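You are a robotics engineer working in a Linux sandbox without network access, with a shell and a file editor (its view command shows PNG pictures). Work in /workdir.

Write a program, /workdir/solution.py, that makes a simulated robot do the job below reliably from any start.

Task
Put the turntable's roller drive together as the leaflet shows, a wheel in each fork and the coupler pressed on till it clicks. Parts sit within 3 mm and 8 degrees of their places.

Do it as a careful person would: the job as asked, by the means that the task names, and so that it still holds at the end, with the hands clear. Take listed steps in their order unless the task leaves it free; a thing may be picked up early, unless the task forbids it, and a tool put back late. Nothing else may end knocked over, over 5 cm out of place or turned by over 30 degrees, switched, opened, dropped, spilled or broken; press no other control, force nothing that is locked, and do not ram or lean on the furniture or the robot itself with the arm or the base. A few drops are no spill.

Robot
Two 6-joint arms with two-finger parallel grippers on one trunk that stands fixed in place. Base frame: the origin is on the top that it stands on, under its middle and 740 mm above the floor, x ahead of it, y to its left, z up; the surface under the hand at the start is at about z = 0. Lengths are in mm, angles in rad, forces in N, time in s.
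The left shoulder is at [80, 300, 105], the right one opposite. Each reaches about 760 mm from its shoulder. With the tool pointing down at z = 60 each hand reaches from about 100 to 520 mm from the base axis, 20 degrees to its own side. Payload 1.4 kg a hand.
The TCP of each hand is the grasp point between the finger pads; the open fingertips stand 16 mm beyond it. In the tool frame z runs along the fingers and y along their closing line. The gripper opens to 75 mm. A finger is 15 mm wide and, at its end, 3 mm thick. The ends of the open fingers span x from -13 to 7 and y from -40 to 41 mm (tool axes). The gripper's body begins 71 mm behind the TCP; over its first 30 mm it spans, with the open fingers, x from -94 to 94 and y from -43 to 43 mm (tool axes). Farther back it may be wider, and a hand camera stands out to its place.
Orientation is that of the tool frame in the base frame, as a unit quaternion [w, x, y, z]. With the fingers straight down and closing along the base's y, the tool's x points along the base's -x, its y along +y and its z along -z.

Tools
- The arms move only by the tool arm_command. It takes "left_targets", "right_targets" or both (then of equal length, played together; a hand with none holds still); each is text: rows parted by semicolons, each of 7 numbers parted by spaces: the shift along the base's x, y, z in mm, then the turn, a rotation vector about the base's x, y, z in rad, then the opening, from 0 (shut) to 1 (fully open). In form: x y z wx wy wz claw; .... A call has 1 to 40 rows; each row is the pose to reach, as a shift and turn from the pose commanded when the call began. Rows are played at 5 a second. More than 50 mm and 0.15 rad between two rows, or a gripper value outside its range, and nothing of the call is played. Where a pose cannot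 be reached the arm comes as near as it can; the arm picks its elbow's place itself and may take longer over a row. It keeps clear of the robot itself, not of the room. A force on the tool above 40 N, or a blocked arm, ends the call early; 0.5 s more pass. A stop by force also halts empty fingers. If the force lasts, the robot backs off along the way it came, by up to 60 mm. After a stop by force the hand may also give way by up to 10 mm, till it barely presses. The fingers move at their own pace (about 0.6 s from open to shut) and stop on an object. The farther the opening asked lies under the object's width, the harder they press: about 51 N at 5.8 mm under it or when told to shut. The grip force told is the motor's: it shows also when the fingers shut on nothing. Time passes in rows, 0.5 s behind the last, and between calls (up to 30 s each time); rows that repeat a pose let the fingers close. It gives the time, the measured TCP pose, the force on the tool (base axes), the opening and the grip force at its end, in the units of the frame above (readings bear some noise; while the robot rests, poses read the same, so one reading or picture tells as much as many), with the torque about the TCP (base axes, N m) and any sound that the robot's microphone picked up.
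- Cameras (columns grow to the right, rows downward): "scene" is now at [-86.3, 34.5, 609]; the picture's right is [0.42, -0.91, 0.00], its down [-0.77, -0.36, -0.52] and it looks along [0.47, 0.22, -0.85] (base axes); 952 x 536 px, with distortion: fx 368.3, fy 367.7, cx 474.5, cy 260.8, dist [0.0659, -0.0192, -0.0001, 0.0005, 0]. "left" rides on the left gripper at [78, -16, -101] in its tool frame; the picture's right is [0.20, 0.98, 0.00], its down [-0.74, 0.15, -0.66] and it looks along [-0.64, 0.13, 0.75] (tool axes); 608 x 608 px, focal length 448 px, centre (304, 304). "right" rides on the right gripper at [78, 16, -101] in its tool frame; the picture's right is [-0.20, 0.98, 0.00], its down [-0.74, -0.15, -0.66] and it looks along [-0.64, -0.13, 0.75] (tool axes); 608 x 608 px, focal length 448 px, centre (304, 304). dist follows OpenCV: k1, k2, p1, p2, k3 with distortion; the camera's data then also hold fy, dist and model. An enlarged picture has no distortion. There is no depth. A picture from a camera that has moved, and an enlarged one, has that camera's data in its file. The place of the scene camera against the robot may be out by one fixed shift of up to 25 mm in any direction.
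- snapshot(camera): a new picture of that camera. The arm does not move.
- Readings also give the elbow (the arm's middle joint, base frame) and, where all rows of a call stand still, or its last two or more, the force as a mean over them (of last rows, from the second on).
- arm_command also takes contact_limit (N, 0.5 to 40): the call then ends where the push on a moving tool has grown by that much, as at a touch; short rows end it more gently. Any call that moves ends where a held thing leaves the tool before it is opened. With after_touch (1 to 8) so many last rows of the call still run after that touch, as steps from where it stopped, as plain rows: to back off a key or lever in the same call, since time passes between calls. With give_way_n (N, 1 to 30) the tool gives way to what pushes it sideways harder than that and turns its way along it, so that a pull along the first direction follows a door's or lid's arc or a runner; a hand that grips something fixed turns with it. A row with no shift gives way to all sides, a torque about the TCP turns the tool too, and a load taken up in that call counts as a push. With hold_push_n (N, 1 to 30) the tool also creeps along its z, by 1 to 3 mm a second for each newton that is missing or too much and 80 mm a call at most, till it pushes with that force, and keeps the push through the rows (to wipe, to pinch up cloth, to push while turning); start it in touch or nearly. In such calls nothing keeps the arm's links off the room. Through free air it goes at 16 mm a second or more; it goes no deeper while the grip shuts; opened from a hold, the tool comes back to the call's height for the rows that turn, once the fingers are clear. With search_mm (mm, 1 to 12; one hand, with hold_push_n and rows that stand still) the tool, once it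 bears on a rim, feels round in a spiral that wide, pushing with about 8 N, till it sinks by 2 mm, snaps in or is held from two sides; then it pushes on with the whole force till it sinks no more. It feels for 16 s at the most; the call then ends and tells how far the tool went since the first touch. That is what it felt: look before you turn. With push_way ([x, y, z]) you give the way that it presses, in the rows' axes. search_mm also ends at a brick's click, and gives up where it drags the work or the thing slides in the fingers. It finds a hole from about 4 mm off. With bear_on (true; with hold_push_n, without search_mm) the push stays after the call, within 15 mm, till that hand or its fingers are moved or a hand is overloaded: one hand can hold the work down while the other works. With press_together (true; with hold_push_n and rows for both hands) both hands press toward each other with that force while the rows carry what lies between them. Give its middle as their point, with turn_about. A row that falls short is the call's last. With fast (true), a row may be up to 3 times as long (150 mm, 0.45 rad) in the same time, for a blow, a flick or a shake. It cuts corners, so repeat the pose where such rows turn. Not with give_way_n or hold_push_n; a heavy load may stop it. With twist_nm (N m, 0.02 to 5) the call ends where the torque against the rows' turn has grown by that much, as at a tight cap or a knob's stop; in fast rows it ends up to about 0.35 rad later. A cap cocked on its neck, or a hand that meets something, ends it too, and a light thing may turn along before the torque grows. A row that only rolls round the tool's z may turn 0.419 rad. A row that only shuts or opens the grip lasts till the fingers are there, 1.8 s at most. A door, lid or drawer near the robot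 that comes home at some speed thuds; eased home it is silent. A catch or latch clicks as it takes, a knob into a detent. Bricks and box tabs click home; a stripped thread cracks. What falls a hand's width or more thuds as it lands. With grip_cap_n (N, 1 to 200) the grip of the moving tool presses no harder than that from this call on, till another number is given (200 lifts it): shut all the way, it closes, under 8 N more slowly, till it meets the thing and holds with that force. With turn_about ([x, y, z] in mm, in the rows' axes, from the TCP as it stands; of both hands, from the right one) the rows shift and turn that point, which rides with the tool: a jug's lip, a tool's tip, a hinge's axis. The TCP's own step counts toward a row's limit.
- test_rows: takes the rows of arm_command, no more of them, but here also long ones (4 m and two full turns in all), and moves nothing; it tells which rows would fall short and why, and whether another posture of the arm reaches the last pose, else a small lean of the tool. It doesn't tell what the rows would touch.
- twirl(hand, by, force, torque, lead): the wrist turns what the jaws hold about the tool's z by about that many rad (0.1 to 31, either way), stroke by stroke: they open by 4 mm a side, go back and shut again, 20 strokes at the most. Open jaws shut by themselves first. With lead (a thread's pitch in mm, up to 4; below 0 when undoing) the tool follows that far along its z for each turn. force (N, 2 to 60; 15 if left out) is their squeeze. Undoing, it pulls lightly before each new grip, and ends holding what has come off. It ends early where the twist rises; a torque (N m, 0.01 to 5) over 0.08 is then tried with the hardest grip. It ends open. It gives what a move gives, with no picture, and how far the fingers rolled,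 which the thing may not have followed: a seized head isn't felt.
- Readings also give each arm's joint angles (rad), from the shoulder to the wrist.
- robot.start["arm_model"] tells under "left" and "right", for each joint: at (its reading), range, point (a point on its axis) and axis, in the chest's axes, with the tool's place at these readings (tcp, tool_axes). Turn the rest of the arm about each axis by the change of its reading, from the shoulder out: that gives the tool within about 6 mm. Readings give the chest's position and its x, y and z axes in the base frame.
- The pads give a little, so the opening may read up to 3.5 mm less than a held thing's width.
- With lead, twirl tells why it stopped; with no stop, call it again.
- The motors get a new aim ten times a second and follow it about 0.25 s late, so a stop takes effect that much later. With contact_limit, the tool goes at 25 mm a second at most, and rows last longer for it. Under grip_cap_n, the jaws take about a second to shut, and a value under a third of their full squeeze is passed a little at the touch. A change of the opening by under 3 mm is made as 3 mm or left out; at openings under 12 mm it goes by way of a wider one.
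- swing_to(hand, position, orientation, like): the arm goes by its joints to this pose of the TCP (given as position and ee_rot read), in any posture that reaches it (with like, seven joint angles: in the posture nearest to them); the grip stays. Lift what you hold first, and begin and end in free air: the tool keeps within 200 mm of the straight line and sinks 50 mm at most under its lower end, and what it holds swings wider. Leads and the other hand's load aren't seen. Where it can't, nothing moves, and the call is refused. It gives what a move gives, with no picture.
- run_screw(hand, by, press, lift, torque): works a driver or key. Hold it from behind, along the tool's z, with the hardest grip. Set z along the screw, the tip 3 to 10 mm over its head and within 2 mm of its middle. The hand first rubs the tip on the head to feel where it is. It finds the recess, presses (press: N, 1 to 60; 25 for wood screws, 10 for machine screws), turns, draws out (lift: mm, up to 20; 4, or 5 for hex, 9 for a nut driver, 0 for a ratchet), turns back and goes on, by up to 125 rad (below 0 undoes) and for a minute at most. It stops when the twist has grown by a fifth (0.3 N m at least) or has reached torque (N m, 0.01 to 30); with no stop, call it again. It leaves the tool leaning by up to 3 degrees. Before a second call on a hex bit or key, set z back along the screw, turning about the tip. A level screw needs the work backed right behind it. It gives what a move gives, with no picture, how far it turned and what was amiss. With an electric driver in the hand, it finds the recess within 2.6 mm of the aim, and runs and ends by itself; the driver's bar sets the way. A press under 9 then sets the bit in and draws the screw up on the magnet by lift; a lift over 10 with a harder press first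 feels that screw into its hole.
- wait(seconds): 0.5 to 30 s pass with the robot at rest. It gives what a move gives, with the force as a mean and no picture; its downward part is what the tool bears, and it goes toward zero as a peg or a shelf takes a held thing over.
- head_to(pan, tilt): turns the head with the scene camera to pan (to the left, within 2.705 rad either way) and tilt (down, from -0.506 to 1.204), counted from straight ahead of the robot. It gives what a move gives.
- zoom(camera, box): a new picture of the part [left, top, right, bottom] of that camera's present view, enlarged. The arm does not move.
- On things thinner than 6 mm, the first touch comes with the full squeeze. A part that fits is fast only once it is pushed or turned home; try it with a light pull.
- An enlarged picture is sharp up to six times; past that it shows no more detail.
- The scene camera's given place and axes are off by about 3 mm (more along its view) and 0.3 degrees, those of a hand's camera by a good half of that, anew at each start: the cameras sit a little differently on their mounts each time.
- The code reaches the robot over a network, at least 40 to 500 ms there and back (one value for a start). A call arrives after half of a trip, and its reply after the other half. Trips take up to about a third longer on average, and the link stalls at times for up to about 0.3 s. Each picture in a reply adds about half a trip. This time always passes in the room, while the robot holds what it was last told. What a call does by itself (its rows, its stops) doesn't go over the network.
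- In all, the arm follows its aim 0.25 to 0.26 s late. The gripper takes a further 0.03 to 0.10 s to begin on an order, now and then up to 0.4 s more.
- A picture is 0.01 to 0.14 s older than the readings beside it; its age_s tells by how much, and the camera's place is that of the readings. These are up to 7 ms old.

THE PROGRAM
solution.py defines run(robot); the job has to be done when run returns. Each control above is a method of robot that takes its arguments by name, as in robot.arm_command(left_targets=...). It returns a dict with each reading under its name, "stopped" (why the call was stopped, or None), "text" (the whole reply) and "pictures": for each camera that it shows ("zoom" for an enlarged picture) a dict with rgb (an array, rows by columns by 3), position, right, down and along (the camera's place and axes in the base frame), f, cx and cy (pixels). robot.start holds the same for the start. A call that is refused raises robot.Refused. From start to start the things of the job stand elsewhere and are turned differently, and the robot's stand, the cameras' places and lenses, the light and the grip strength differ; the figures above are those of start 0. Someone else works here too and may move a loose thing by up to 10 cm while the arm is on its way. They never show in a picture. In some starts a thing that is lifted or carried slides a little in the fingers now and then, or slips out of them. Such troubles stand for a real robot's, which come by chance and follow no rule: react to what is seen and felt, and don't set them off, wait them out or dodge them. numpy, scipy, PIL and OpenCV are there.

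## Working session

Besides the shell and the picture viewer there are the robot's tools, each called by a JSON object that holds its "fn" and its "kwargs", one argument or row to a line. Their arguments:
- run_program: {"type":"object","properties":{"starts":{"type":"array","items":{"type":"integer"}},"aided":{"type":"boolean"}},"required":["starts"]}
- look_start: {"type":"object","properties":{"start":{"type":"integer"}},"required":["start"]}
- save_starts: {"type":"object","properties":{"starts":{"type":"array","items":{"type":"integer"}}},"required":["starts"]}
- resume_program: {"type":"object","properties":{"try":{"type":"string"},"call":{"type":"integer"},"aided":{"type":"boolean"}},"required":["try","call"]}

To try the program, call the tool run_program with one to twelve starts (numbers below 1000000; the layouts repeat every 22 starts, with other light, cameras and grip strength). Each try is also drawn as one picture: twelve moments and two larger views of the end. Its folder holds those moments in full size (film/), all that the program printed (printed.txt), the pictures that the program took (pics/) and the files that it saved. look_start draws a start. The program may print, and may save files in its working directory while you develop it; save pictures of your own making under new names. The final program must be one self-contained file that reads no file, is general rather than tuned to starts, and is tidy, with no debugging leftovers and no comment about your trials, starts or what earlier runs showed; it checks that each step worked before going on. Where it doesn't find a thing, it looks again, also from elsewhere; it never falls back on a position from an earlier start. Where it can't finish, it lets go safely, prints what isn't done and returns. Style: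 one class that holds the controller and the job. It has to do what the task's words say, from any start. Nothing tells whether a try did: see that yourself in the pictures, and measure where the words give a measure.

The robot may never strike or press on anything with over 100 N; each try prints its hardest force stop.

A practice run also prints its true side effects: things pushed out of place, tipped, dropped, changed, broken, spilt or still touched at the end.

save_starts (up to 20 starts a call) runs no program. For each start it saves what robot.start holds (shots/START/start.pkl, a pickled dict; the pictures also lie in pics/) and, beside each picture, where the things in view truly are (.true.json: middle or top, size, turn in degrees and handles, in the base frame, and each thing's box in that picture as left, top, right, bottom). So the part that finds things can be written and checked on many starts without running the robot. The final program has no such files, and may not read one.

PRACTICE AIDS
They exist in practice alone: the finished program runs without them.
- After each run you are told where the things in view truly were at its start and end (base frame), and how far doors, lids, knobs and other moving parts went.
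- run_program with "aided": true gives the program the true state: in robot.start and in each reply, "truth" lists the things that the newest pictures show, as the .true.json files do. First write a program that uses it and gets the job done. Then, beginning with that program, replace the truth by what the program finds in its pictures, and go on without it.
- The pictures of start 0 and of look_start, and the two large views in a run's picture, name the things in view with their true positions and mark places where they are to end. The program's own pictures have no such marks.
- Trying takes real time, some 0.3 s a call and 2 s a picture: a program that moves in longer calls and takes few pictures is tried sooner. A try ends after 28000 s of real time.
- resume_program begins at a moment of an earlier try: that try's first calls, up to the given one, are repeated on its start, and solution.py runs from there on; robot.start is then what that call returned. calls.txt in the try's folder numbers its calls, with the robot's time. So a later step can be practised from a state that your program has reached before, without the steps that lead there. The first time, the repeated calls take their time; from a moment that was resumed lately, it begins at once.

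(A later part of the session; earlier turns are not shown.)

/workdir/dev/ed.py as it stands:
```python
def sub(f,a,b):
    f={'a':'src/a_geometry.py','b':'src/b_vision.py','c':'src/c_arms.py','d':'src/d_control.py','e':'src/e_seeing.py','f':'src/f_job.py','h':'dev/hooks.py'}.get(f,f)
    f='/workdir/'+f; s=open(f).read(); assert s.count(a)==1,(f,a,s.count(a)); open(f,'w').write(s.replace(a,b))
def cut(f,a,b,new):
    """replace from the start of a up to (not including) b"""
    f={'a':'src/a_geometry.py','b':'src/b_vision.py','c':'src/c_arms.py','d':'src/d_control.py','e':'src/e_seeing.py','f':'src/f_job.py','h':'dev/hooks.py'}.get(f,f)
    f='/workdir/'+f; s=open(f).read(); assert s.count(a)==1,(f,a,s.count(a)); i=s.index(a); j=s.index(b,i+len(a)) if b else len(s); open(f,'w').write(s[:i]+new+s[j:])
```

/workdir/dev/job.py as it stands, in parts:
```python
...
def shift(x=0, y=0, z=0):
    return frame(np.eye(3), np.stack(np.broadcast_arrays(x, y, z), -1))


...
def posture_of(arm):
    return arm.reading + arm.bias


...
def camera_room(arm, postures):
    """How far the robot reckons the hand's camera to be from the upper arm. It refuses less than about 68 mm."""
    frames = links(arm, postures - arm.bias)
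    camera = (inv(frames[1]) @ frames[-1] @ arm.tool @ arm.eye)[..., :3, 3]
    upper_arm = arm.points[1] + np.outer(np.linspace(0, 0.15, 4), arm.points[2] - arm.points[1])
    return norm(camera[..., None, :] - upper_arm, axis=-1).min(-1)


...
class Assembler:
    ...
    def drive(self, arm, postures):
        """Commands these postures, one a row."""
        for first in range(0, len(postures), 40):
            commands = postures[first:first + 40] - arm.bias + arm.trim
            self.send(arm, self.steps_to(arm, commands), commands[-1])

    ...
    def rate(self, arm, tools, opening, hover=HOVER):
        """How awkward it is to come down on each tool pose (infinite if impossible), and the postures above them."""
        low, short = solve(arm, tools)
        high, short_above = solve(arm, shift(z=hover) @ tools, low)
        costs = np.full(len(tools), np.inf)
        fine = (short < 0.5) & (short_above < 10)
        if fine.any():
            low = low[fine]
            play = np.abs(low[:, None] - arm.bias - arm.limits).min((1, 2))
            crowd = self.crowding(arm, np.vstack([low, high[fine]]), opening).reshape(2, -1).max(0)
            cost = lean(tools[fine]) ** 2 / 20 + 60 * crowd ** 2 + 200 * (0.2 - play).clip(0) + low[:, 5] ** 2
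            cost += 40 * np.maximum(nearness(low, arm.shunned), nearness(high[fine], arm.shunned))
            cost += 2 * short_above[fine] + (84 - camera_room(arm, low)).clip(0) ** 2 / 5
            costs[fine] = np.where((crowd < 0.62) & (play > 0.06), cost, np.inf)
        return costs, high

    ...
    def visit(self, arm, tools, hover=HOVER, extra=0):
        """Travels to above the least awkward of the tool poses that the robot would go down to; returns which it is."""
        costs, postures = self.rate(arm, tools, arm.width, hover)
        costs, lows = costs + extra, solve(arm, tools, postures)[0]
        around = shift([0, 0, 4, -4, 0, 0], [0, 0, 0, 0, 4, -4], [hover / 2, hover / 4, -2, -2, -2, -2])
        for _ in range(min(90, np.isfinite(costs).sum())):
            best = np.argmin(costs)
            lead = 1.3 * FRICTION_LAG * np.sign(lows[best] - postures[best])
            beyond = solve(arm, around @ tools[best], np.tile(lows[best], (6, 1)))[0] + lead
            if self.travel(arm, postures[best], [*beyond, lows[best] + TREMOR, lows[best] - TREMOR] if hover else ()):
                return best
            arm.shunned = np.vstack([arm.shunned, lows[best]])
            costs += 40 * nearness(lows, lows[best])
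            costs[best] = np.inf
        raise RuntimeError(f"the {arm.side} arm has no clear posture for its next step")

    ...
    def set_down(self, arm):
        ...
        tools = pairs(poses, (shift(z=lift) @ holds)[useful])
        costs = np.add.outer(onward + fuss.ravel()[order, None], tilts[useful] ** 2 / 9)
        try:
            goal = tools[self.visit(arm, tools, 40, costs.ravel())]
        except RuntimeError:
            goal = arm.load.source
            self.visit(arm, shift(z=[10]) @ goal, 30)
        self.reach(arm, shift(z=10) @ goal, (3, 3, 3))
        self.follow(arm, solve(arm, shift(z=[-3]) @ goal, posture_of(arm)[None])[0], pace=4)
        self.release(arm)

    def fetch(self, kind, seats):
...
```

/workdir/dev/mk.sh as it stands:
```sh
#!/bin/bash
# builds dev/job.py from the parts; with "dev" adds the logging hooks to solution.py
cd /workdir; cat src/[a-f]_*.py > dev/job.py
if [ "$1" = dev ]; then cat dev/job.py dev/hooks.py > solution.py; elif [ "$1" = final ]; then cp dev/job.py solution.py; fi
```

```bash
cd /workdir && d=runs/052_start6602; ls $d; sed -n 398,412p $d/calls.txt | cut -c1-260; cat $d/printed.txt | head -30; awk '/^\[36[0-9] /,/^\[415 /' $d/log.txt | grep -v "fit " | cut -c1-230
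```

```text
calls.txt
cams.pkl
film
film.png
log.txt
ov
pics
printed.txt
solution.py
398 566.6 s arm_command
399 566.9 s zoom
400 568.8 s head_to
401 569.0 s snapshot
402 570.8 s head_to
403 571.1 s snapshot
404 572.5 s test_rows
405 579.7 s arm_command
406 581.1 s arm_command
407 582.4 s arm_command
408 583.4 s arm_command
409 585.2 s wait
410 586.1 s swing_to
411 588.0 s arm_command
412 588.3 s snapshot
Trying again, as the right arm has no clear posture for its next step.
Trying again, as the right arm has no clear posture for its next step.
Trying again, as the right arm has no clear posture for its next step.
Trying again, as something is in the way of the right hand.
Trying again, as the right arm was stopped: stopped in row 1 (right hand): the force on the tool passed its limit at 40 N (the readings are from after the stop); the commanded pose is now the measured one.
[360 514s]    TRUTH pli[265, -218, 30]73/0 gui[253, -229, 42]134/0 whe[208, -273, 45]43/54 whe[246, -140, 45]103/2 cou[95, -428, 9]-171/0
[361 514s]    REC coupler 0.74 [  85. -421.    5.]
[361 514s] park left
[361 514s]    bother left inf
[361 514s]    bother right 139.6
[361 514s] pick right coupler  
[362 519s] grip right 47 -> 46.7 0.2
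[363 519s]    NOT ALLOWED 32 36 [-1.3   0.09  2.35  1.08  1.58 -0.08]
[365 527s]    follow r [  82.59 -419.6    59.74] err [-1.05 -0.38  0.57] dq [ 1. -6.  1.  0.  5. -5.] F [0.2, -0.2, 0.6] w 46.7
[365 527s]    visit right lean 28 q [-1.22  0.1   2.15  1.38  1.65 -0.16]
[366 527s]    TRUTH pli[265, -218, 30]73/0 gui[253, -229, 42]134/0 whe[208, -273, 45]43/54 whe[246, -140, 45]103/2 cou[95, -428, 9]-171/0
[367 527s]    REC coupler 0.97 [  90. -425.    4.]
[369 532s]    follow r [  88.5  -425.17   61.81] err [-1.08 -0.19  0.41] dq [ 1. -9.  3. -3.  5. -7.] F [0.3, -0.3, 1.1] w 46.7
[369 532s]    visit right lean 36 q [-1.3   0.27  2.04  1.46  1.61  0.  ]
[369 532s] descend right  
[370 532s]    AIM [34.23 -3.89 46.21] [-1.37 -1.29  0.59]
[371 534s]    follow r [  87.96 -424.24   26.66] err [-1.47 -0.22  0.46] dq [-4. -3.  1.  1.  4. -6.] F [0.1, -1.0, 0.6] w 46.7
[372 534s]    AIM [13.75 -3.16 16.68] [-0.64 -1.61  0.18]
[373 536s]    follow r [  88.53 -424.34   11.53] err [-1.11 -0.15  6.65] dq [ -5. -24.  -4.  21.  -0. -10.] F [-2.6, -0.2, 9.4] w 46.6
[373 536s] !! TROUBLE in descend something is in the way of the right hand
[373 536s] withdraw
[374 537s]    follow r [  88.49 -423.95   61.06] err [-0.04  0.39 -0.47] dq [-4. -4.  4. -4. -3.  1.] F [0.1, 0.0, -1.4] w 46.7
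[374 537s] fetch coupler 
[374 537s] find coupler
[375 537s]    TRUTH pli[265, -218, 30]73/0 gui[253, -229, 42]134/0 whe[208, -273, 45]43/54 whe[246, -140, 45]103/2 cou[95, -428, 9]-171/0
[376 537s]    REC coupler 0.81 [  90. -424.    8.]
[376 537s] park left
[376 537s]    bother left inf
[376 537s]    bother right 75.3
[376 537s] pick right coupler  
[377 540s] grip right 47 -> 46.7 0.1
[378 540s]    NOT ALLOWED 30 36 [-1.04 -0.02  2.4   1.02  1.67 -0.33]
[380 545s]    follow r [  89.   -424.78   57.65] err [-0.79 -0.39 -0.71] dq [ 1. -3.  3. -5.  5. -3.] F [0.8, 0.1, -0.1] w 46.7
[380 545s]    visit right lean 15 q [-1.34 -0.09  2.22  1.27  1.58  0.04]
[381 545s]    TRUTH pli[265, -218, 30]73/0 gui[253, -229, 42]134/0 whe[208, -273, 45]43/54 whe[246, -140, 45]103/2 cou[95, -428, 9]-171/0
[382 545s]    REC coupler 0.60 [  90. -426.    6.]
[383 545s]    NOT ALLOWED 32 36 [-1.33 -0.07  2.42  1.    1.58  0.06]
[384 545s]    NOT ALLOWED 29 36 [-1.05 -0.12  2.4   1.06  1.71 -0.34]
[386 552s]    follow r [  90.02 -425.65   58.49] err [-0.24  0.21 -0.28] dq [-1. -3.  3. -2.  1.  1.] F [1.0, 0.0, 0.8] w 46.7
[386 552s]    visit right lean 19 q [-1.34 -0.02  2.18  1.31  1.58  0.05]
[386 552s] descend right  
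[387 552s]    AIM [17.36 -1.69 48.31] [-1.17 -0.51  0.2 ]
[388 553s]    follow r [  89.86 -425.34   29.61] err [-0.38 -0.24  0.22] dq [-2. -8.  3. -3.  1. -0.] F [1.1, 0.3, 1.5] w 46.7
[389 553s]    AIM [ 7.   -1.6  20.58] [-0.64 -1.8   0.84]
[390 555s]    follow r [  89.1  -424.07    9.45] err [-0.84  0.29  1.43] dq [ -5. -12.   3.   3.  -0.  -5.] F [-1.4, -2.3, 6.5] w 46.7
[392 559s]    ease r err [ 1.69 -0.53  1.6 ] dq [ 0. -7. -1. 10.  3.  2.] trim [ 0. -4.  0.  0.  0.  0.] F [0.0, -1.0, 0.4]
[393 559s]    AIM [ 1.39 -0.85  1.76] [-0.15  1.66 -0.74]
[395 563s]    ease r err [ 0.12 -1.2   1.82] dq [-0. -5. -4.  7.  5. -6.] trim [-0. -0.  0. -5. -1. -1.] F [0.1, -0.4, 0.8]
[396 563s]    AIM [ 0.58 -1.13  1.  ] [ 0.2  -0.45  0.82]
[397 565s] grip right 0 -> 33.0 43.8
[398 567s]    follow r [  89.42 -423.09   49.38] err [ 0.05  0.18 -2.28] dq [  0.   2.   7. -10.   0.   2.] F [1.0, -0.2, -0.3] w 33.0
[399 567s]    held [ 0.45 -0.02 12.29] [  26.66   -7.89 -147.5 ] skew 20.6
[399 567s] set_down right
[401 569s]    TRUTH pli[265, -218, 30]73/0 gui[253, -229, 42]134/0 whe[208, -273, 45]43/54 whe[246, -140, 45]103/2 whe[342, -241, 45]164/6 cou[94, -428, 50]-171/0
[403 571s]    TRUTH pli[265, -218, 30]73/0 gui[253, -229, 42]134/0 whe[208, -273, 45]43/54 whe[246, -140, 45]103/2 whe[342, -241, 45]164/6 cou[94, -428, 50]-171/0
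[405 580s]    follow r [ 339.59 -490.12   46.08] err [-0.62 -0.03 -3.81] dq [ -2.  -1.  16. -16.  -1.   2.] F [0.0, 0.6, 0.0] w 33.0
[405 580s]    visit right lean 13 q [-0.58  0.69  1.23  1.45  1.59 -0.06]
[406 581s]    follow r [ 341.36 -490.47   18.09] err [ 1.14 -0.38 -1.8 ] dq [  0.  -3.   8. -14.  -1.   2.] F [1.4, -0.4, 0.6] w 33.0
[407 582s]    follow r [ 342.57 -491.25   11.49] err [ 2.35 -1.16  4.6 ] dq [  0.  -5. -15.   9.  -1.   2.] F [2.2, -2.9, 8.0] w 33.0
[407 582s] release right
[408 583s]    REPLY arm_command stopped in row 1 (right hand): the force on the tool passed its limit at 40 N (the readings are from after the stop); the commanded pose is now the measured one ['stops so far: 1, the hardest at 40 
[409 585s]    REPLY wait None ['stops so far: 1, the hardest at 40 N']
[409 585s] !! TROUBLE in grip the right arm was stopped: stopped in row 1 (right hand): the force on the tool passed its limit at 40 N (the readings are from after the stop); the commanded pose is now the measured one
[409 585s] withdraw
[410 586s]    REPLY swing_to None ['stops so far: 1, the hardest at 40 N']
[411 588s]    REPLY arm_command None ['stops so far: 1, the hardest at 40 N']
[411 588s]    follow r [ 340.1  -490.45   57.54] err [-0.51  0.33 -1.24] dq [-0.  5. -1.  3. -0.  0.] F [-1.4, 0.8, -1.0] w 44.0
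[411 588s] fetch coupler 
[411 588s] find coupler
[412 588s]    TRUTH pli[265, -218, 30]73/0 gui[253, -229, 42]134/0 whe[208, -273, 45]43/54 whe[246, -140, 45]103/2 whe[342, -241, 45]164/6 cou[346, -503, 9]-121/0
[413 588s]    REC coupler 0.60 [ 343. -493.    8.]
[413 588s] park left
[413 588s]    bother left inf
[413 588s]    bother right 1.8
[413 588s] pick right coupler  
[414 592s]    REPLY arm_command None ['stops so far: 1, the hardest at 40 N']
[414 592s] grip right 47 -> 47.0 0.0
[416 596s]    REPLY arm_command None ['stops so far: 1, the hardest at 40 N']
[416 596s]    follow r [ 344.45 -494.04   59.13] err [ 1.56 -1.24  1.07] dq [ 0.  1. -6. -1. -1. -9.] F [1.8, -1.1, 0.9] w 47.0
[416 596s]    visit right lean 4 q [-0.6   0.39  1.56  1.12  1.58  0.08]
[417 596s]    TRUTH pli[265, -218, 30]73/0 gui[253, -229, 42]134/0 whe[208, -273, 45]43/54 whe[246, -140, 45]103/2 whe[342, -241, 45]164/6 cou[346, -503, 9]-121/0
[418 596s]    REC coupler 0.89 [ 345. -495.    8.]
[420 599s]    REPLY arm_command None ['stops so far: 1, the hardest at 40 N']
[420 599s]    follow r [ 343.59 -492.99   59.69] err [-0.6   1.09  1.87] dq [ 1. -5.  0.  5. -0.  1.] F [-3.3, 2.7, -0.6] w 47.0
[420 599s]    visit right lean 2 q [-0.61  0.43  1.51  1.17  1.58  0.09]
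[420 599s] descend right  
[421 599s]    AIM [-1.72  0.15 52.13] [-0.4  -0.58 -0.15]
[422 601s]    REPLY arm_command None ['stops so far: 1, the hardest at 40 N']
[422 601s]    follow r [ 344.31 -493.33   32.19] err [ 1.54 -0.73  2.79] dq [ 2. -5. -5.  1.  2. -3.] F [-0.2, 0.6, 1.4] w 47.0
[423 601s]    AIM [-1.45 -0.17 24.57] [-0.09 -0.44  0.01]
[424 603s]    REPLY arm_command None ['stops so far: 1, the hardest at 40 N']
[424 603s]    follow r [ 344.04 -492.83    9.69] err [ 0.58 -0.3   2.22] dq [ 0. -6. -1.  1. -0. -2.] F [-0.5, -0.4, 1.3] w 47.0
[426 606s]    REPLY arm_command None ['stops so far: 1, the hardest at 40 N']
[426 606s]    ease r err [ 0.01 -0.28  0.05] dq [ 0. -3.  4. -4.  2. -2.] trim [ 0. -4.  0.  0.  0.  0.] F [0.3, -0.1, 0.1]
[427 606s]    AIM [-0.31 -0.31 -0.29] [ 0.14 -0.18 -0.11]
[428 608s]    REPLY arm_command None ['stops so far: 1, the hardest at 40 N']
[428 608s] grip right 0 -> 32.5 42.5
[429 610s]    REPLY arm_command None ['stops so far: 1, the hardest at 40 N']
[429 610s]    follow r [ 340.94 -490.53   47.31] err [-1.96  1.35 -2.11] dq [ 0. -1. 11. -3.  0.  0.] F [0.9, 0.1, -0.9] w 32.5
[430 610s]    held [ 0.85 -0.07 11.02] [  0.15   0.27 -40.29] skew 0.3
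[430 610s] insert coupler 0
[432 616s]    REPLY arm_command None ['stops so far: 1, the hardest at 40 N']
[432 616s]    follow r [ 254.24 -209.67  107.52] err [-0.65  0.81  0.9 ] dq [ 1. -3. -1.  3. -3.  3.] F [2.1, -0.6, -0.3] w 32.5
[432 616s]    visit right lean 0 q [ 0.29 -0.11  1.95  1.29  1.57  0.75]
[432 616s] descend right  
[433 616s]    TRUTH pli[265, -218, 30]73/0 gui[253, -229, 42]134/0 whe[208, -273, 45]43/54 whe[246, -140, 45]103/2 whe[342, -241, 45]164/6 cou[267, -218, 111]-108/1
[433 616s]    bias [ 0.98 -0.39  0.62  1.19 -2.57 -3.04] plinth [ 255.63 -210.01   34.08] h-15.4 t[ 0.11 -0.02]
[434 616s]    held [ 0.83 -0.   11.01] [ -0.1    0.1  -40.37] skew 0.1
[434 616s]    AIM [-0.99 -0.05 51.14] [ 0.24 -0.99 -0.25]
[435 619s]    REPLY arm_command None ['stops so far: 1, the hardest at 40 N']
[435 619s]    follow r [ 257.03 -210.35   78.43] err [ 1.06 -0.19 -0.16] dq [-1. -0.  0. -4.  1. -0.] F [-0.3, 0.2, 0.2] w 32.5
[436 619s]    TRUTH pli[265, -218, 30]73/0 gui[253, -229, 42]134/0 whe[208, -273, 45]43/54 whe[246, -140, 45]103/2 whe[342, -241, 45]164/6 cou[266, -218, 82]-108/1
[436 619s]    bias [ 0.93 -0.4   0.58  1.28 -2.55 -3.04] plinth [ 255.93 -210.65   33.9 ] h-15.3 t[-0.05 -0.04]
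[437 619s]    held [ 0.93 -0.05 10.91] [ -0.02   0.2  -40.54] skew 0.2
[437 619s]    AIM [-0.58  0.46 22.35] [-0.11  0.07 -0.11]
[438 620s]    REPLY arm_command None ['stops so far: 1, the hardest at 40 N']
[438 620s]    follow r [ 257.23 -210.87   69.01] err [ 0.91 -0.05  0.21] dq [-4.  4. -4.  1. -4. -0.] F [1.9, -0.3, 1.7] w 32.5
[440 624s]    REPLY arm_command None ['stops so far: 1, the hardest at 40 N']
[440 624s]    ease r err [0.09 0.46 0.13] dq [-0.  2. -2.  1. -2.  1.] trim [-0. -2. -2.  2. -1.  1.] F [1.1, -0.1, 0.1]
[441 624s]    TRUTH pli[265, -218, 30]73/0 gui[253, -229, 42]134/0 whe[208, -273, 45]43/54 whe[246, -140, 45]103/2 whe[342, -241, 45]164/6 cou[266, -217, 72]-108/2
[441 624s]    bias [ 0.92 -0.41  0.57  1.28 -2.51 -3.05] plinth [ 255.8 -211.3   34. ] h-15.5 t[ 0.02 -0.04]
[442 624s]    held [ 0.92 -0.03 10.93] [  0.01   0.14 -40.69] skew 0.1
[442 624s]    AIM [ 0.1   1.02 12.5 ] [ 0.04 -0.01  0.29]
[444 628s]    REPLY arm_command None ['stops so far: 1, the hardest at 40 N']
[444 628s]    ease r err [0.06 0.23 0.66] dq [-0. -1. -1.  1. -2.  1.] trim [-0. -4. -1.  1.  0.  1.] F [0.0, -0.4, -0.5]
[445 628s]    TRUTH pli[265, -218, 30]73/0 gui[253, -229, 42]134/0 whe[208, -273, 45]43/54 whe[246, -140, 45]103/2 whe[342, -241, 45]164/6 cou[266, -217, 72]-108/2
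[445 628s]    bias [ 0.92 -0.35  0.64  1.22 -2.48 -3.06] plinth [ 255.77 -211.87   34.16] h-15.6 t[ 0.03 -0.01]
[446 628s]    held [ 0.93 -0.04 10.92] [ -0.06   0.16 -40.62] skew 0.2
[446 628s]    AIM [ 0.33  0.54 12.51] [ 0.17  0.   -0.04]
[448 635s]    REPLY arm_command None ['stops so far: 1, the hardest at 40 N']
[448 635s]    ease r err [0.21 0.23 0.75] dq [ 2. -3. -1.  2.  2.  5.] trim [ 0. -3. -0.  1.  1.  0.] F [-0.8, -0.4, -0.6]
[448 635s] SINKS 4.5 True 5.3
[450 639s]    REPLY arm_command None ['stops so far: 1, the hardest at 40 N']
[450 639s]    ease r err [ 0.43 -0.34  1.23] dq [ 0. -4. -2.  5.  0. -1.] trim [ 0. -3. -0.  1.  1.  0.] F [-0.1, 0.0, 0.8]
[450 639s] SINKS 0 True 1.2
[450 639s] press right 
[451 641s]    REPLY arm_command None ['stops so far: 1, the hardest at 40 N']
[452 642s]    REPLY arm_command None ['stops so far: 1, the hardest at 40 N']
[453 643s]    REPLY arm_command None ['stops so far: 1, the hardest at 40 N']
[454 644s]    REPLY arm_command None ['stops so far: 1, the hardest at 40 N']
[455 645s]    REPLY arm_command None ['stops so far: 1, the hardest at 40 N']
[456 646s]    REPLY arm_command None ['heard: snap', 'stops so far: 1, the hardest at 40 N']
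[457 649s]    REPLY arm_command None ['stops so far: 1, the hardest at 40 N']
[457 649s] PRESSED True F -2.0
[457 649s] release right
[458 650s]    REPLY arm_command None ['stops so far: 1, the hardest at 40 N']
[458 650s] grip right 44 -> 44.5 0.0
[459 652s]    REPLY arm_command None ['stops so far: 1, the hardest at 40 N']
[459 652s]    follow r [ 254.3  -212.09  104.9 ] err [-1.23  0.08  0.65] dq [ 2.  1. -2.  7.  0.  0.] F [-0.1, -1.0, -2.1] w 44.5
[459 652s] withdraw
[459 652s] inspect wheel 0
[461 654s]    REPLY arm_command None ['stops so far: 1, the hardest at 40 N']
[461 654s]    follow r [ 331.08 -231.45  106.21] err [-2.03  0.41  1.1 ] dq [ 2. -9.  6.  1. -1.  2.] F [-2.5, 0.6, -0.7] w 44.5
[461 654s]    visit right lean 0 q [0.18 0.18 1.66 1.3  1.57 0.43]
[461 654s] check wheel 0
[462 654s]    TRUTH pli[265, -218, 30]73/0 gui[253, -229, 42]134/0 whe[208, -273, 45]43/54 whe[246, -140, 45]104/1 whe[342, -240, 45]164/6 cou[265, -218, 60]-108/0
[462 654s]    bias [ 0.94 -0.34  0.5   1.02 -2.48 -3.05] plinth [ 258.11 -212.08   34.07] h-15.7 t[0.18 0.05]
[463 654s] SEATED wheel 0 guide h1.3
[463 654s] inspect wheel 1
[465 664s]    REPLY arm_command None ['stops so far: 1, the hardest at 40 N']
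[465 664s]    follow r [ 235.57 -134.64  105.06] err [-0.77  0.63 -0.02] dq [ 4.  5. -4.  3.  1.  9.] F [1.4, 0.9, 0.0] w 44.5
[465 664s]    visit right lean 0 q [ 0.9  -0.02  1.88  1.29  1.57 -0.93]
[465 664s] check wheel 1
[466 664s]    TRUTH pli[265, -218, 30]73/0 gui[253, -229, 42]134/0 whe[208, -273, 45]43/54 whe[246, -140, 45]104/1 whe[342, -240, 45]164/6
[466 664s]    bias [ 1.05 -0.35  0.53  0.95 -2.67 -3.16] plinth [ 257.44 -206.32   34.08] h-14.9 t[-0.09  0.14]
[467 664s] SEATED wheel 1 guide h0.9
[467 664s] inspect wheel 2
[469 672s]    REPLY arm_command None ['stops so far: 1, the hardest at 40 N']
[469 672s]    follow r [ 201.15 -264.58  105.7 ] err [-0.24 -0.34  0.57] dq [ 1. -4.  0.  2.  1. -6.] F [1.1, 0.8, 0.9] w 44.5
[469 672s]    visit right lean 0 q [ 0.38 -0.34  2.14  1.34  1.57 -0.43]
[469 672s] check wheel 2
[470 672s]    TRUTH pli[265, -218, 30]73/0 gui[253, -229, 42]134/0 whe[208, -273, 45]43/54 whe[246, -140, 45]104/1 whe[342, -240, 45]164/6 cou[265, -218, 60]-108/0
[470 672s]    bias [ 1.1  -0.16  0.38  1.08 -2.7  -3.17] plinth [ 257.21 -209.91   33.87] h-15.4 t[-0.17 -0.04]
[471 672s] SEATED wheel 2 guide h1.1
[471 672s] withdraw
[471 672s] park right
[473 679s]    REPLY arm_command None ['stops so far: 1, the hardest at 40 N']
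[473 679s]    follow r [ 222.79 -342.8   113.51] err [-0.94  0.97  0.01] dq [ 7. -3.  2.  2.  5. 10.] F [-2.0, 0.9, -2.1] w 44.5
[473 679s] park right 50
[475 682s]    REPLY arm_command None ['stops so far: 1, the hardest at 40 N']
[475 682s]    follow r [ 169.76 -431.54  113.89] err [ 0.8  -1.79  0.4 ] dq [ 4.  1. -4. -4.  5. -6.] F [2.5, -0.8, 1.2] w 44.5
[475 682s] END real 1183 s, cpu 93
```

```bash
cd /workdir && . dev/env && python dev/pics.py 052_start6602 399 417 3 600 ; cat dev/pics.py | head -30
```

```text
import sys,glob,os,cv2,numpy as np
# usage: pics.py RUN from to [cols] [size]
run,a,b=sys.argv[1],int(sys.argv[2]),int(sys.argv[3]); cols=int(sys.argv[4]) if len(sys.argv)>4 else 6; S=int(sys.argv[5]) if len(sys.argv)>5 else 260
fs=[f for f in sorted(glob.glob(f'/workdir/runs/{run}/pics/*.png'),key=lambda f:int(os.path.basename(f).split('_')[0])) if a<=int(os.path.basename(f).split('_')[0])<=b]
ims=[]
for f in fs:
    im=cv2.imread(f)
    if im.shape[1]>im.shape[0] and 'zoom' in f: im=im[:,(im.shape[1]-im.shape[0])//2:][:,:im.shape[0]]
    im=cv2.resize(im,(S,S),interpolation=cv2.INTER_AREA); cv2.putText(im,os.path.basename(f)[:-4],(5,18),0,.55,(0,255,255),2); ims.append(im)
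while len(ims)%cols: ims.append(ims[0]*0)
cv2.imwrite('/workdir/dev/a.png',np.vstack([np.hstack(ims[i:i+cols]) for i in range(0,len(ims),cols)]))
```

View /workdir/dev/a.png

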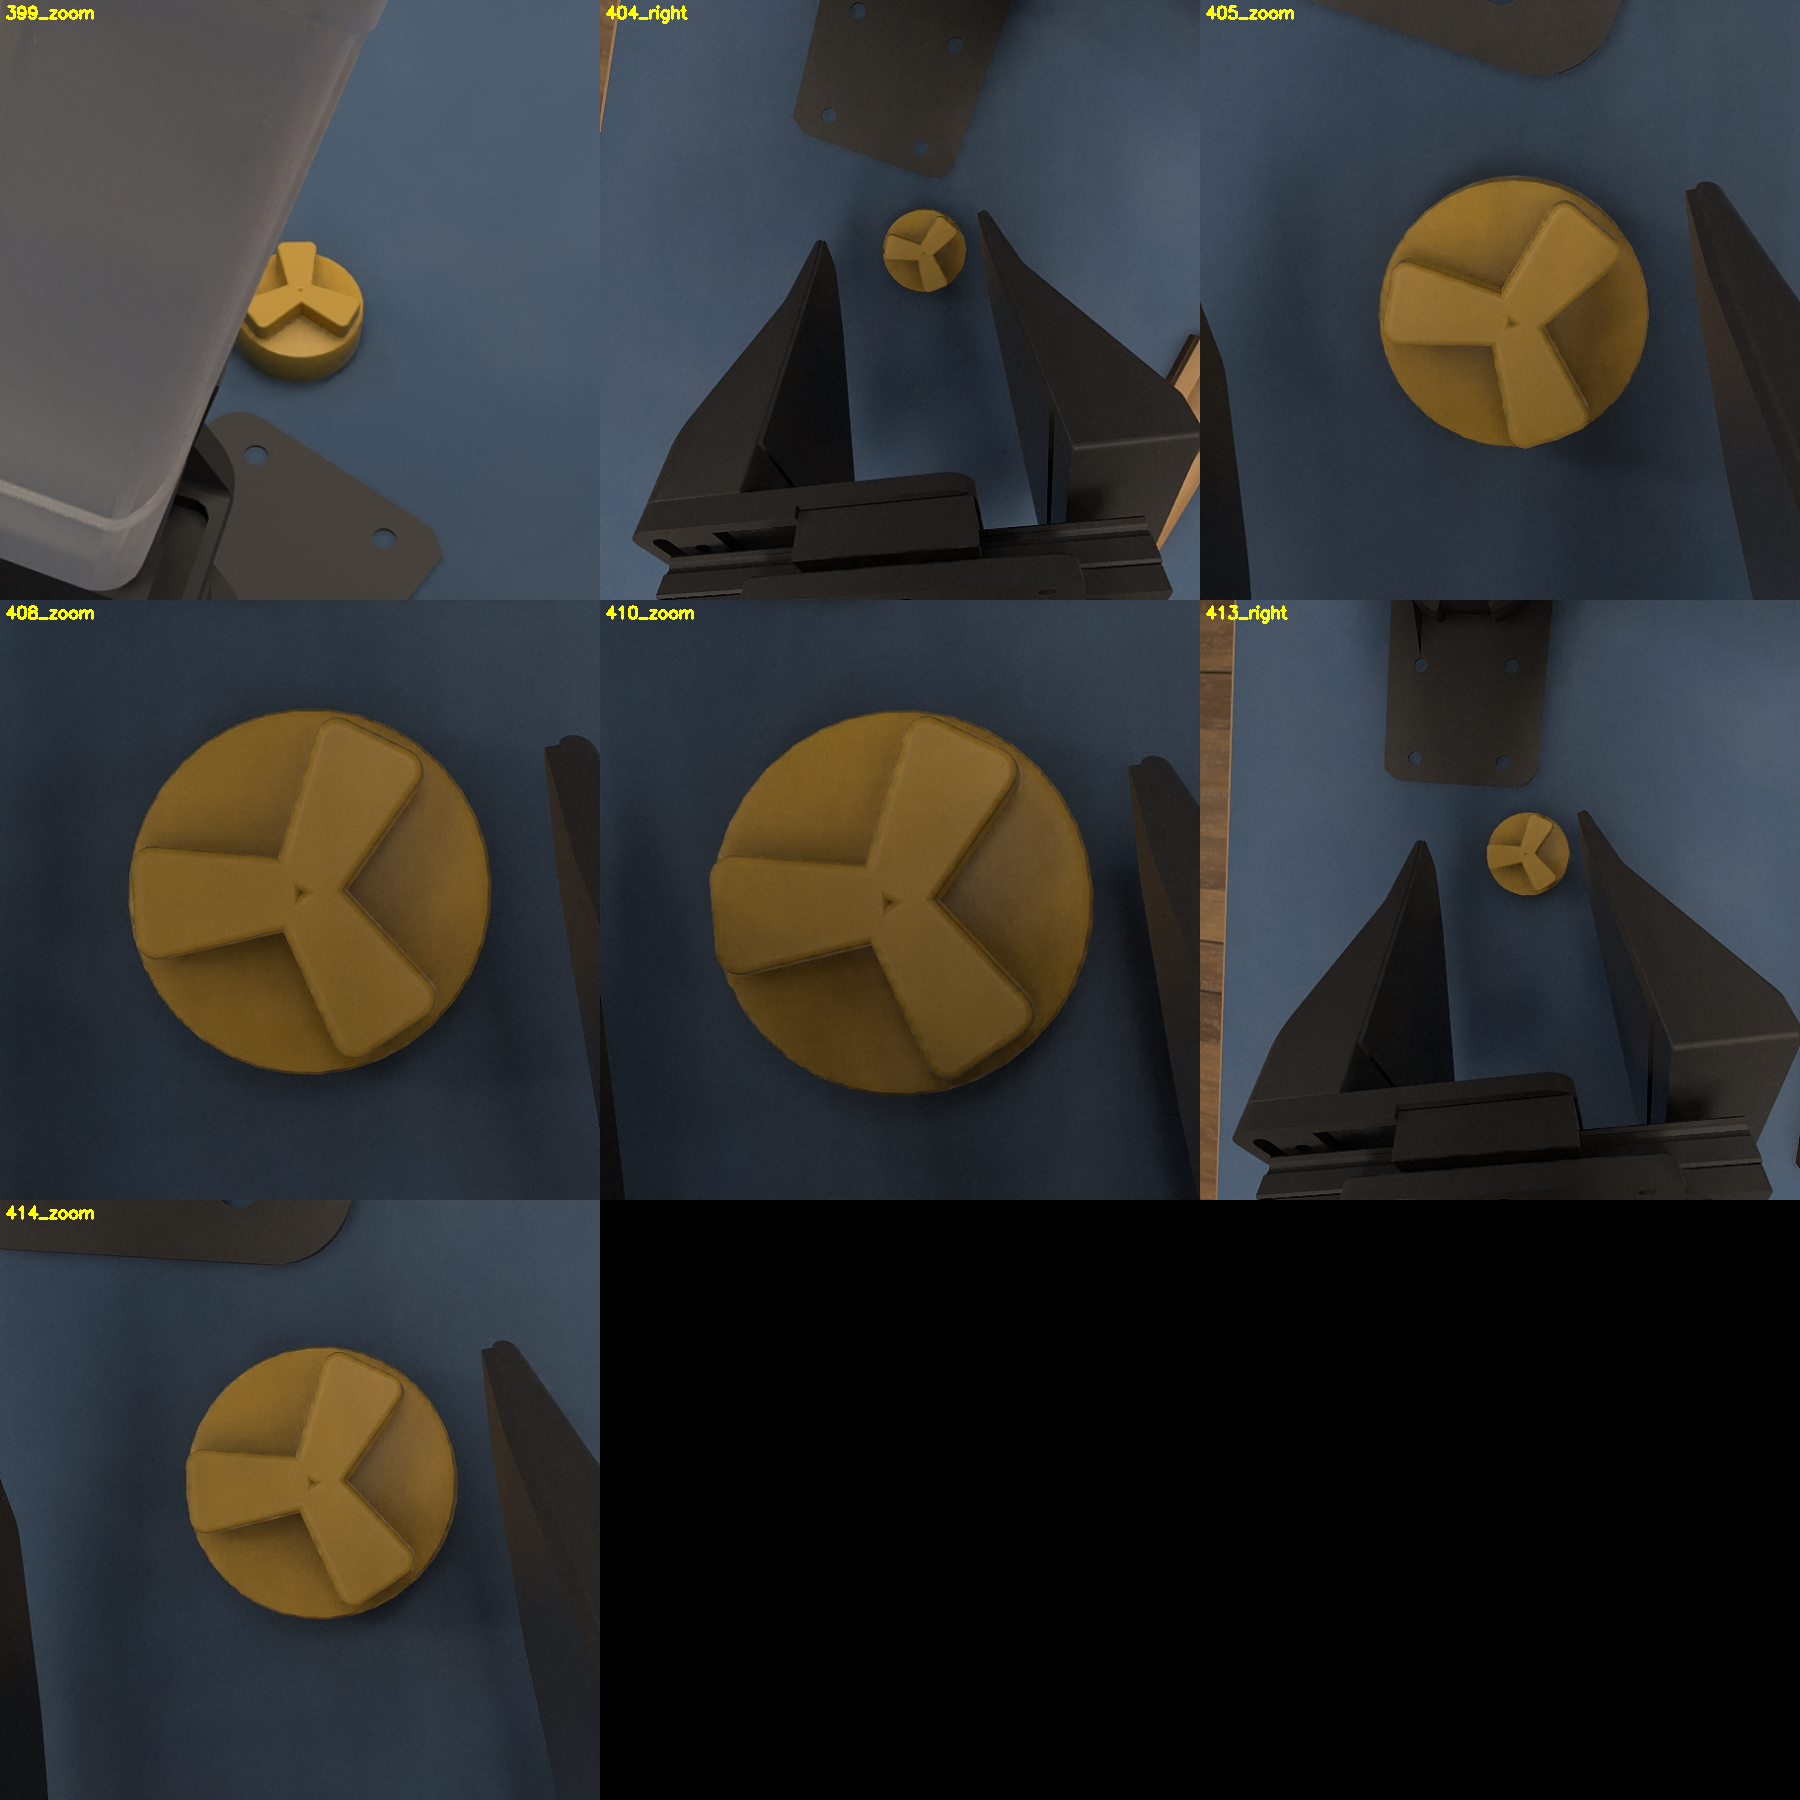

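```bash
cd /workdir && . dev/env && ls runs/052_start6602/pics/*.png | tail -42 | xargs -n1 basename | tr '\n' ' '; python dev/pics.py 052_start6602 425 460 4 450
```

```text
392_zoom.png 394_scene.png 396_scene.png 398_scene.png 399_zoom.png 404_right.png 405_zoom.png 408_zoom.png 410_zoom.png 413_right.png 414_zoom.png 420_right.png 421_zoom.png 426_zoom.png 428_zoom.png 432_zoom.png 435_zoom.png 438_zoom.png 440_scene.png 442_scene.png 451_right.png 452_zoom.png 456_right.png 457_zoom.png 460_zoom.png 462_zoom.png 467_zoom.png 470_zoom.png 473_right.png 474_zoom.png 476_right.png 477_zoom.png 481_right.png 482_zoom.png 485_right.png 486_zoom.png 503_right.png 504_zoom.png 507_right.png 508_zoom.png 512_right.png 513_zoom.png 
```

View /workdir/dev/a.png

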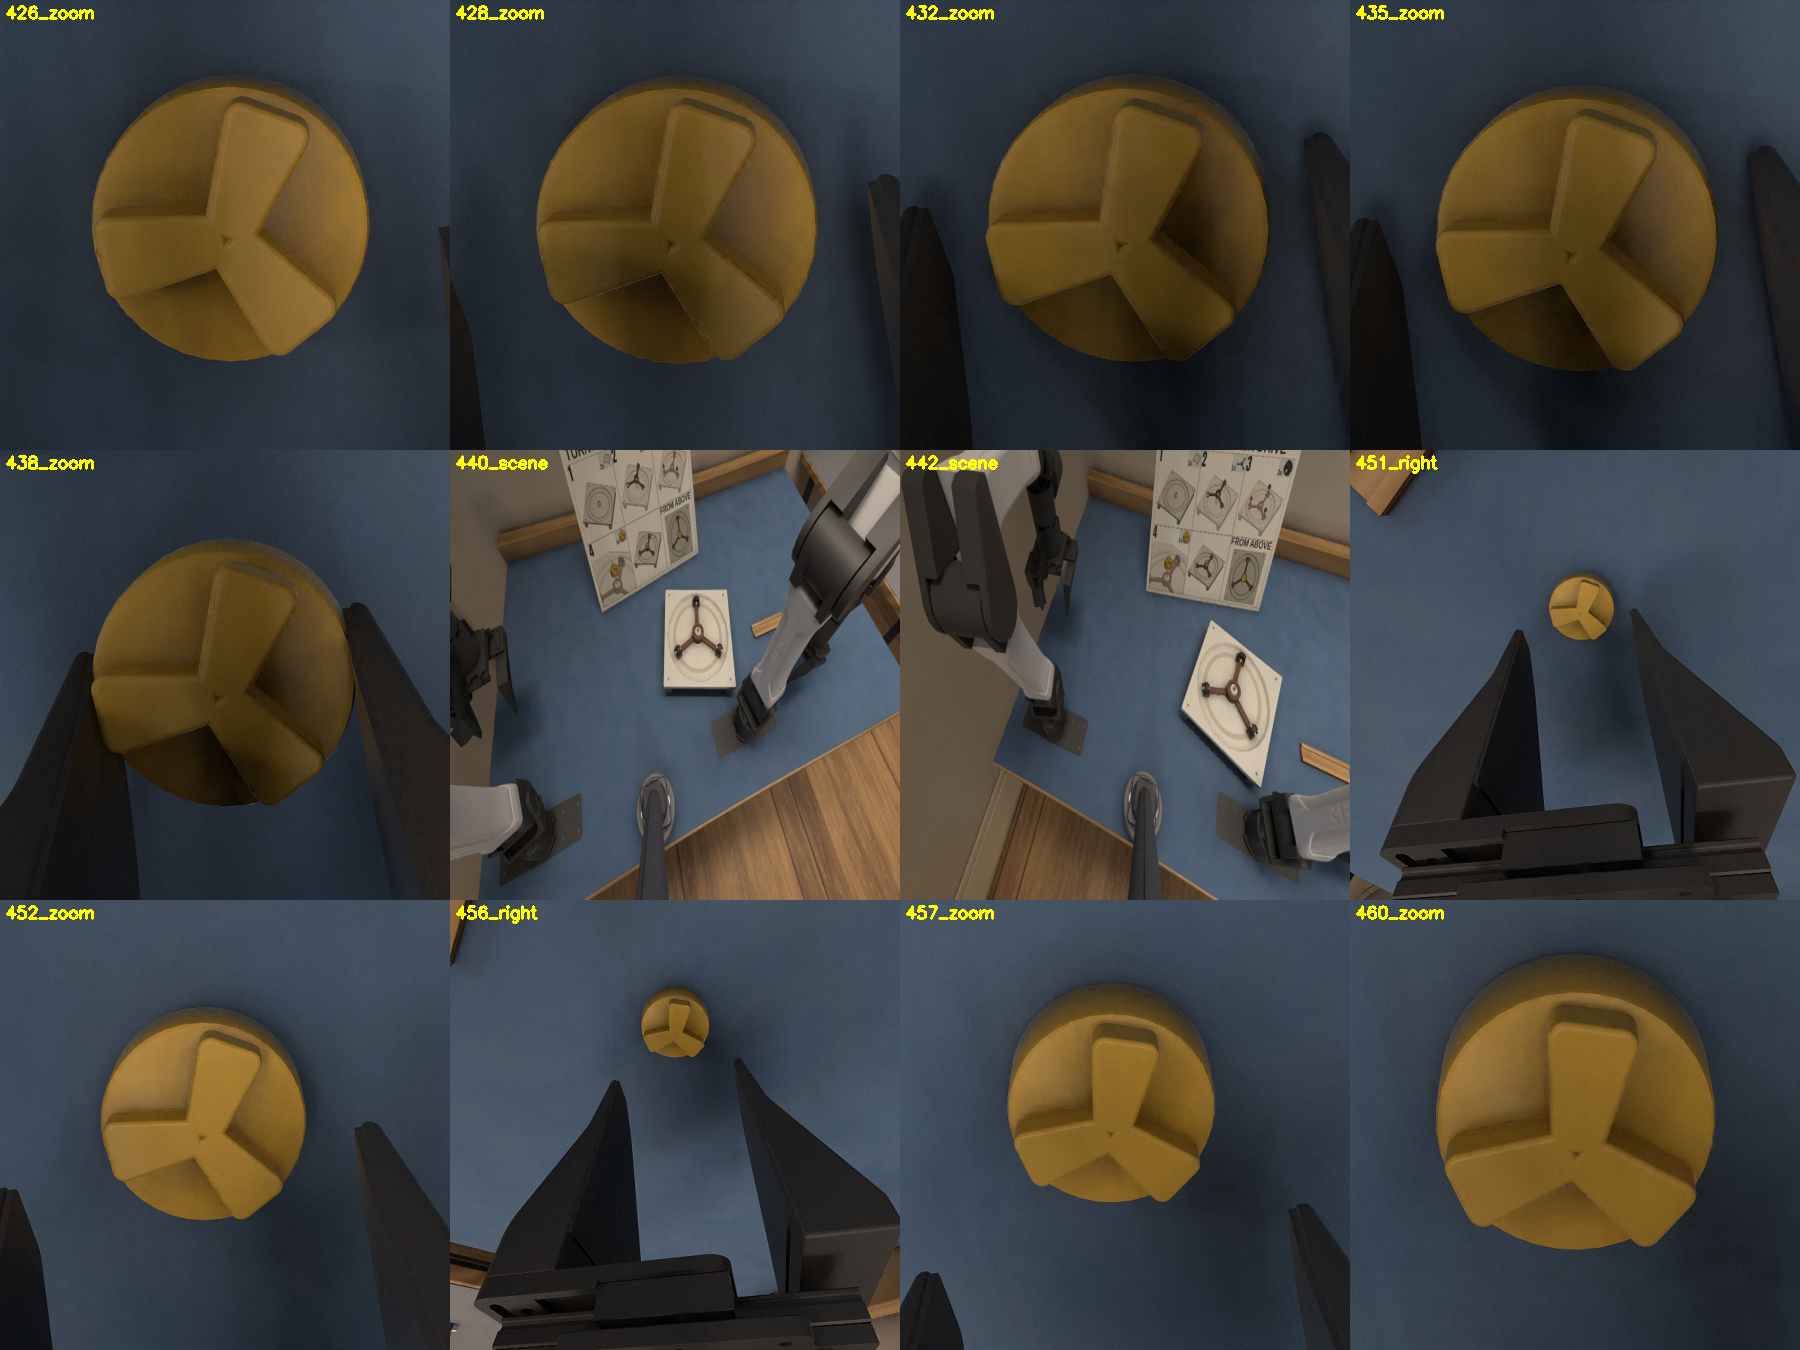

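```bash
cd /workdir && . dev/env && python - <<'E'
from ed import *
sub('d',"(84 - camera_room(arm, low))","(76 - camera_room(arm, low))")
sub('d',"shift([0, 0, 4, -4, 0, 0], [0, 0, 0, 0, 4, -4],","shift([0, 0, 3, -3, 0, 0], [0, 0, 0, 0, 3, -3],")
sub('f',"""posture_of(arm)[None])[0], pace=4)
""","""posture_of(arm)[None])[0], pace=4)
        self.drive(arm, posture_of(arm)[None])          # takes the push off before the fingers open
""")
E
dev/mk.sh dev; cat dev/t_cmp.py; time python dev/t_cmp.py
```

```text
import sys, pickle, json, glob, numpy as np, importlib
from multiprocessing import Pool
def one(s):
    out = []
    for name in ('final_045', 'job'):
        M = importlib.import_module(name); globals().update({k: v for k, v in vars(M).items() if not k.startswith('__')})
        K = {'roller guide': GUIDE, 'turntable wheel': WHEEL, 'drive coupler': COUPLER}
        d = pickle.load(open(f'shots/{s}/start.pkl', 'rb')); th = []
        for f in sorted(glob.glob(f'shots/{s}/pics/*.true.json')):
            for x in json.load(open(f))['things']:
                if all(x['name'] != y['name'] or norm(np.subtract(x['centre'], y['centre'])) > 5 for y in th): th.append(x)
        if s == 1: th.append(dict(name='turntable wheel', centre=[123, 394, 11], yaw=-124))
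        job = Assembler(Record(start=d)); t = {x['name']: x for x in th}
        p = t['turntable plinth']; l = t.get('leaflet', dict(centre=[600, 380, 0], yaw=-90))
        job.leaflet = shift(*l['centre'][:2]) @ turn('z', l['yaw'] + 90) @ shift(-96)
        P = shift(*p['centre'][:2], 34) @ turn('z', p['yaw']); job.plinth = P @ turn('z', 90 * round((heading(job.leaflet) - heading(P)) / 90))
        job.main = min(job.arms, key=lambda a: norm(a.points[0, :2] - P[:2, 3]))
        for a in job.arms:
            a.reading = solve(a, shift(*a.points[0, :2]) @ turn('z', [15 * a.outward]) @ shift(170, 0, 125) @ DOWN)[0][0]
        row = [job.rate(job.main, job.seats(WHEEL, n) @ DOWN @ inv(PINCH), 32)[0].min() for n in range(3)]
        for x in th:
            if x['name'] in K:
                k = K[x['name']]; T = shift(*x['centre'][:2], -underside(k, np.eye(4))) @ turn('z', x['yaw'])
                if k is GUIDE: T = T @ turn('z', 90) @ shift(-15.7)
                row.append(min(job.bother(a, k, T, job.seats(k, 0)) + 20 * (a is not job.main) for a in job.arms))
        out.append(np.array(row))
    return s, out
if __name__ == '__main__':
    with Pool(4) as p:
        for s, (a, b) in p.imap(one, range(22)):
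            print(s, a.round(0), 'same' if np.allclose(a, b, atol=0.5) else b.round(0))
0 [ 0.  1.  1.  3.  1.  0. 16.  1.] [ 0.  1.  1.  3.  1.  0. 17.  2.]
1 [ 0.  1.  1.  3.  2.  0.  0. 86.] [  0.   1.   1.   3.   2.   0.   0. 146.]
2 [ 0.  1.  0.  3.  0.  2.  0. 15.] [ 0.  1.  1.  3.  0.  2.  0. 26.]
3 [ 0.  1.  1.  3. 44. 52.  1.  0.] same
4 [ 0.  1.  2.  3. 18.  0.  0. 70.] [ 0.  1.  2.  3. 37.  0.  0. 70.]
5 [ 0.  1.  2.  3. 71.  3.  0.  0.] same
6 [ 0.  1.  2.  3. 19.  2.  0.] same
7 [ 0.  1.  2.  3.  1. 19.  0.  0.] same
8 [ 0.  1.  1.  3.  1. 12.  1.  4.] [ 0.  1.  1.  3.  1. 12.  1.  5.]
9 [ 0.  1.  2.  3.  4.  8. 33.  0.] [ 0.  1.  2.  3. 14.  8. 33.  0.]
10 [  0.   0.   1.   3. 101.   0.   5. 197.] same
11 [0. 1. 2. 3. 9. 0. 1. 0.] same
12 [0. 1. 2. 3. 2. 0. 1. 0.] same
13 [0. 1. 1. 3. 2. 0. 0. 0.] same
14 [ 0.  1.  2.  3.  1.  0. 34. 49.] [ 0.  1.  2.  3.  1.  3. 36. 49.]
15 [0. 2. 1. 3. 0. 0. 4. 0.] same
16 [0. 1. 2. 3. 0. 1. 3. 2.] same
17 [ 1.  0.  2.  3. 21. 48. 70. 23.] same
18 [  0.   2.   1.   3.   2. 114.   0.   1.] [  0.   2.   1.   3.   2. 152.   0.   6.]
19 [ 0.  0.  1.  3.  1. 27.  2.  1.] same
20 [0. 1. 2. 3. 2. 0. 2. 0.] same
21 [ 0.  2.  1.  3.  1. 46.  1.  0.] [ 0.  2.  1.  3.  1. 52.  1.  0.]
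real	1m0.311s
user	1m52.058s
sys	0m0.676s
```

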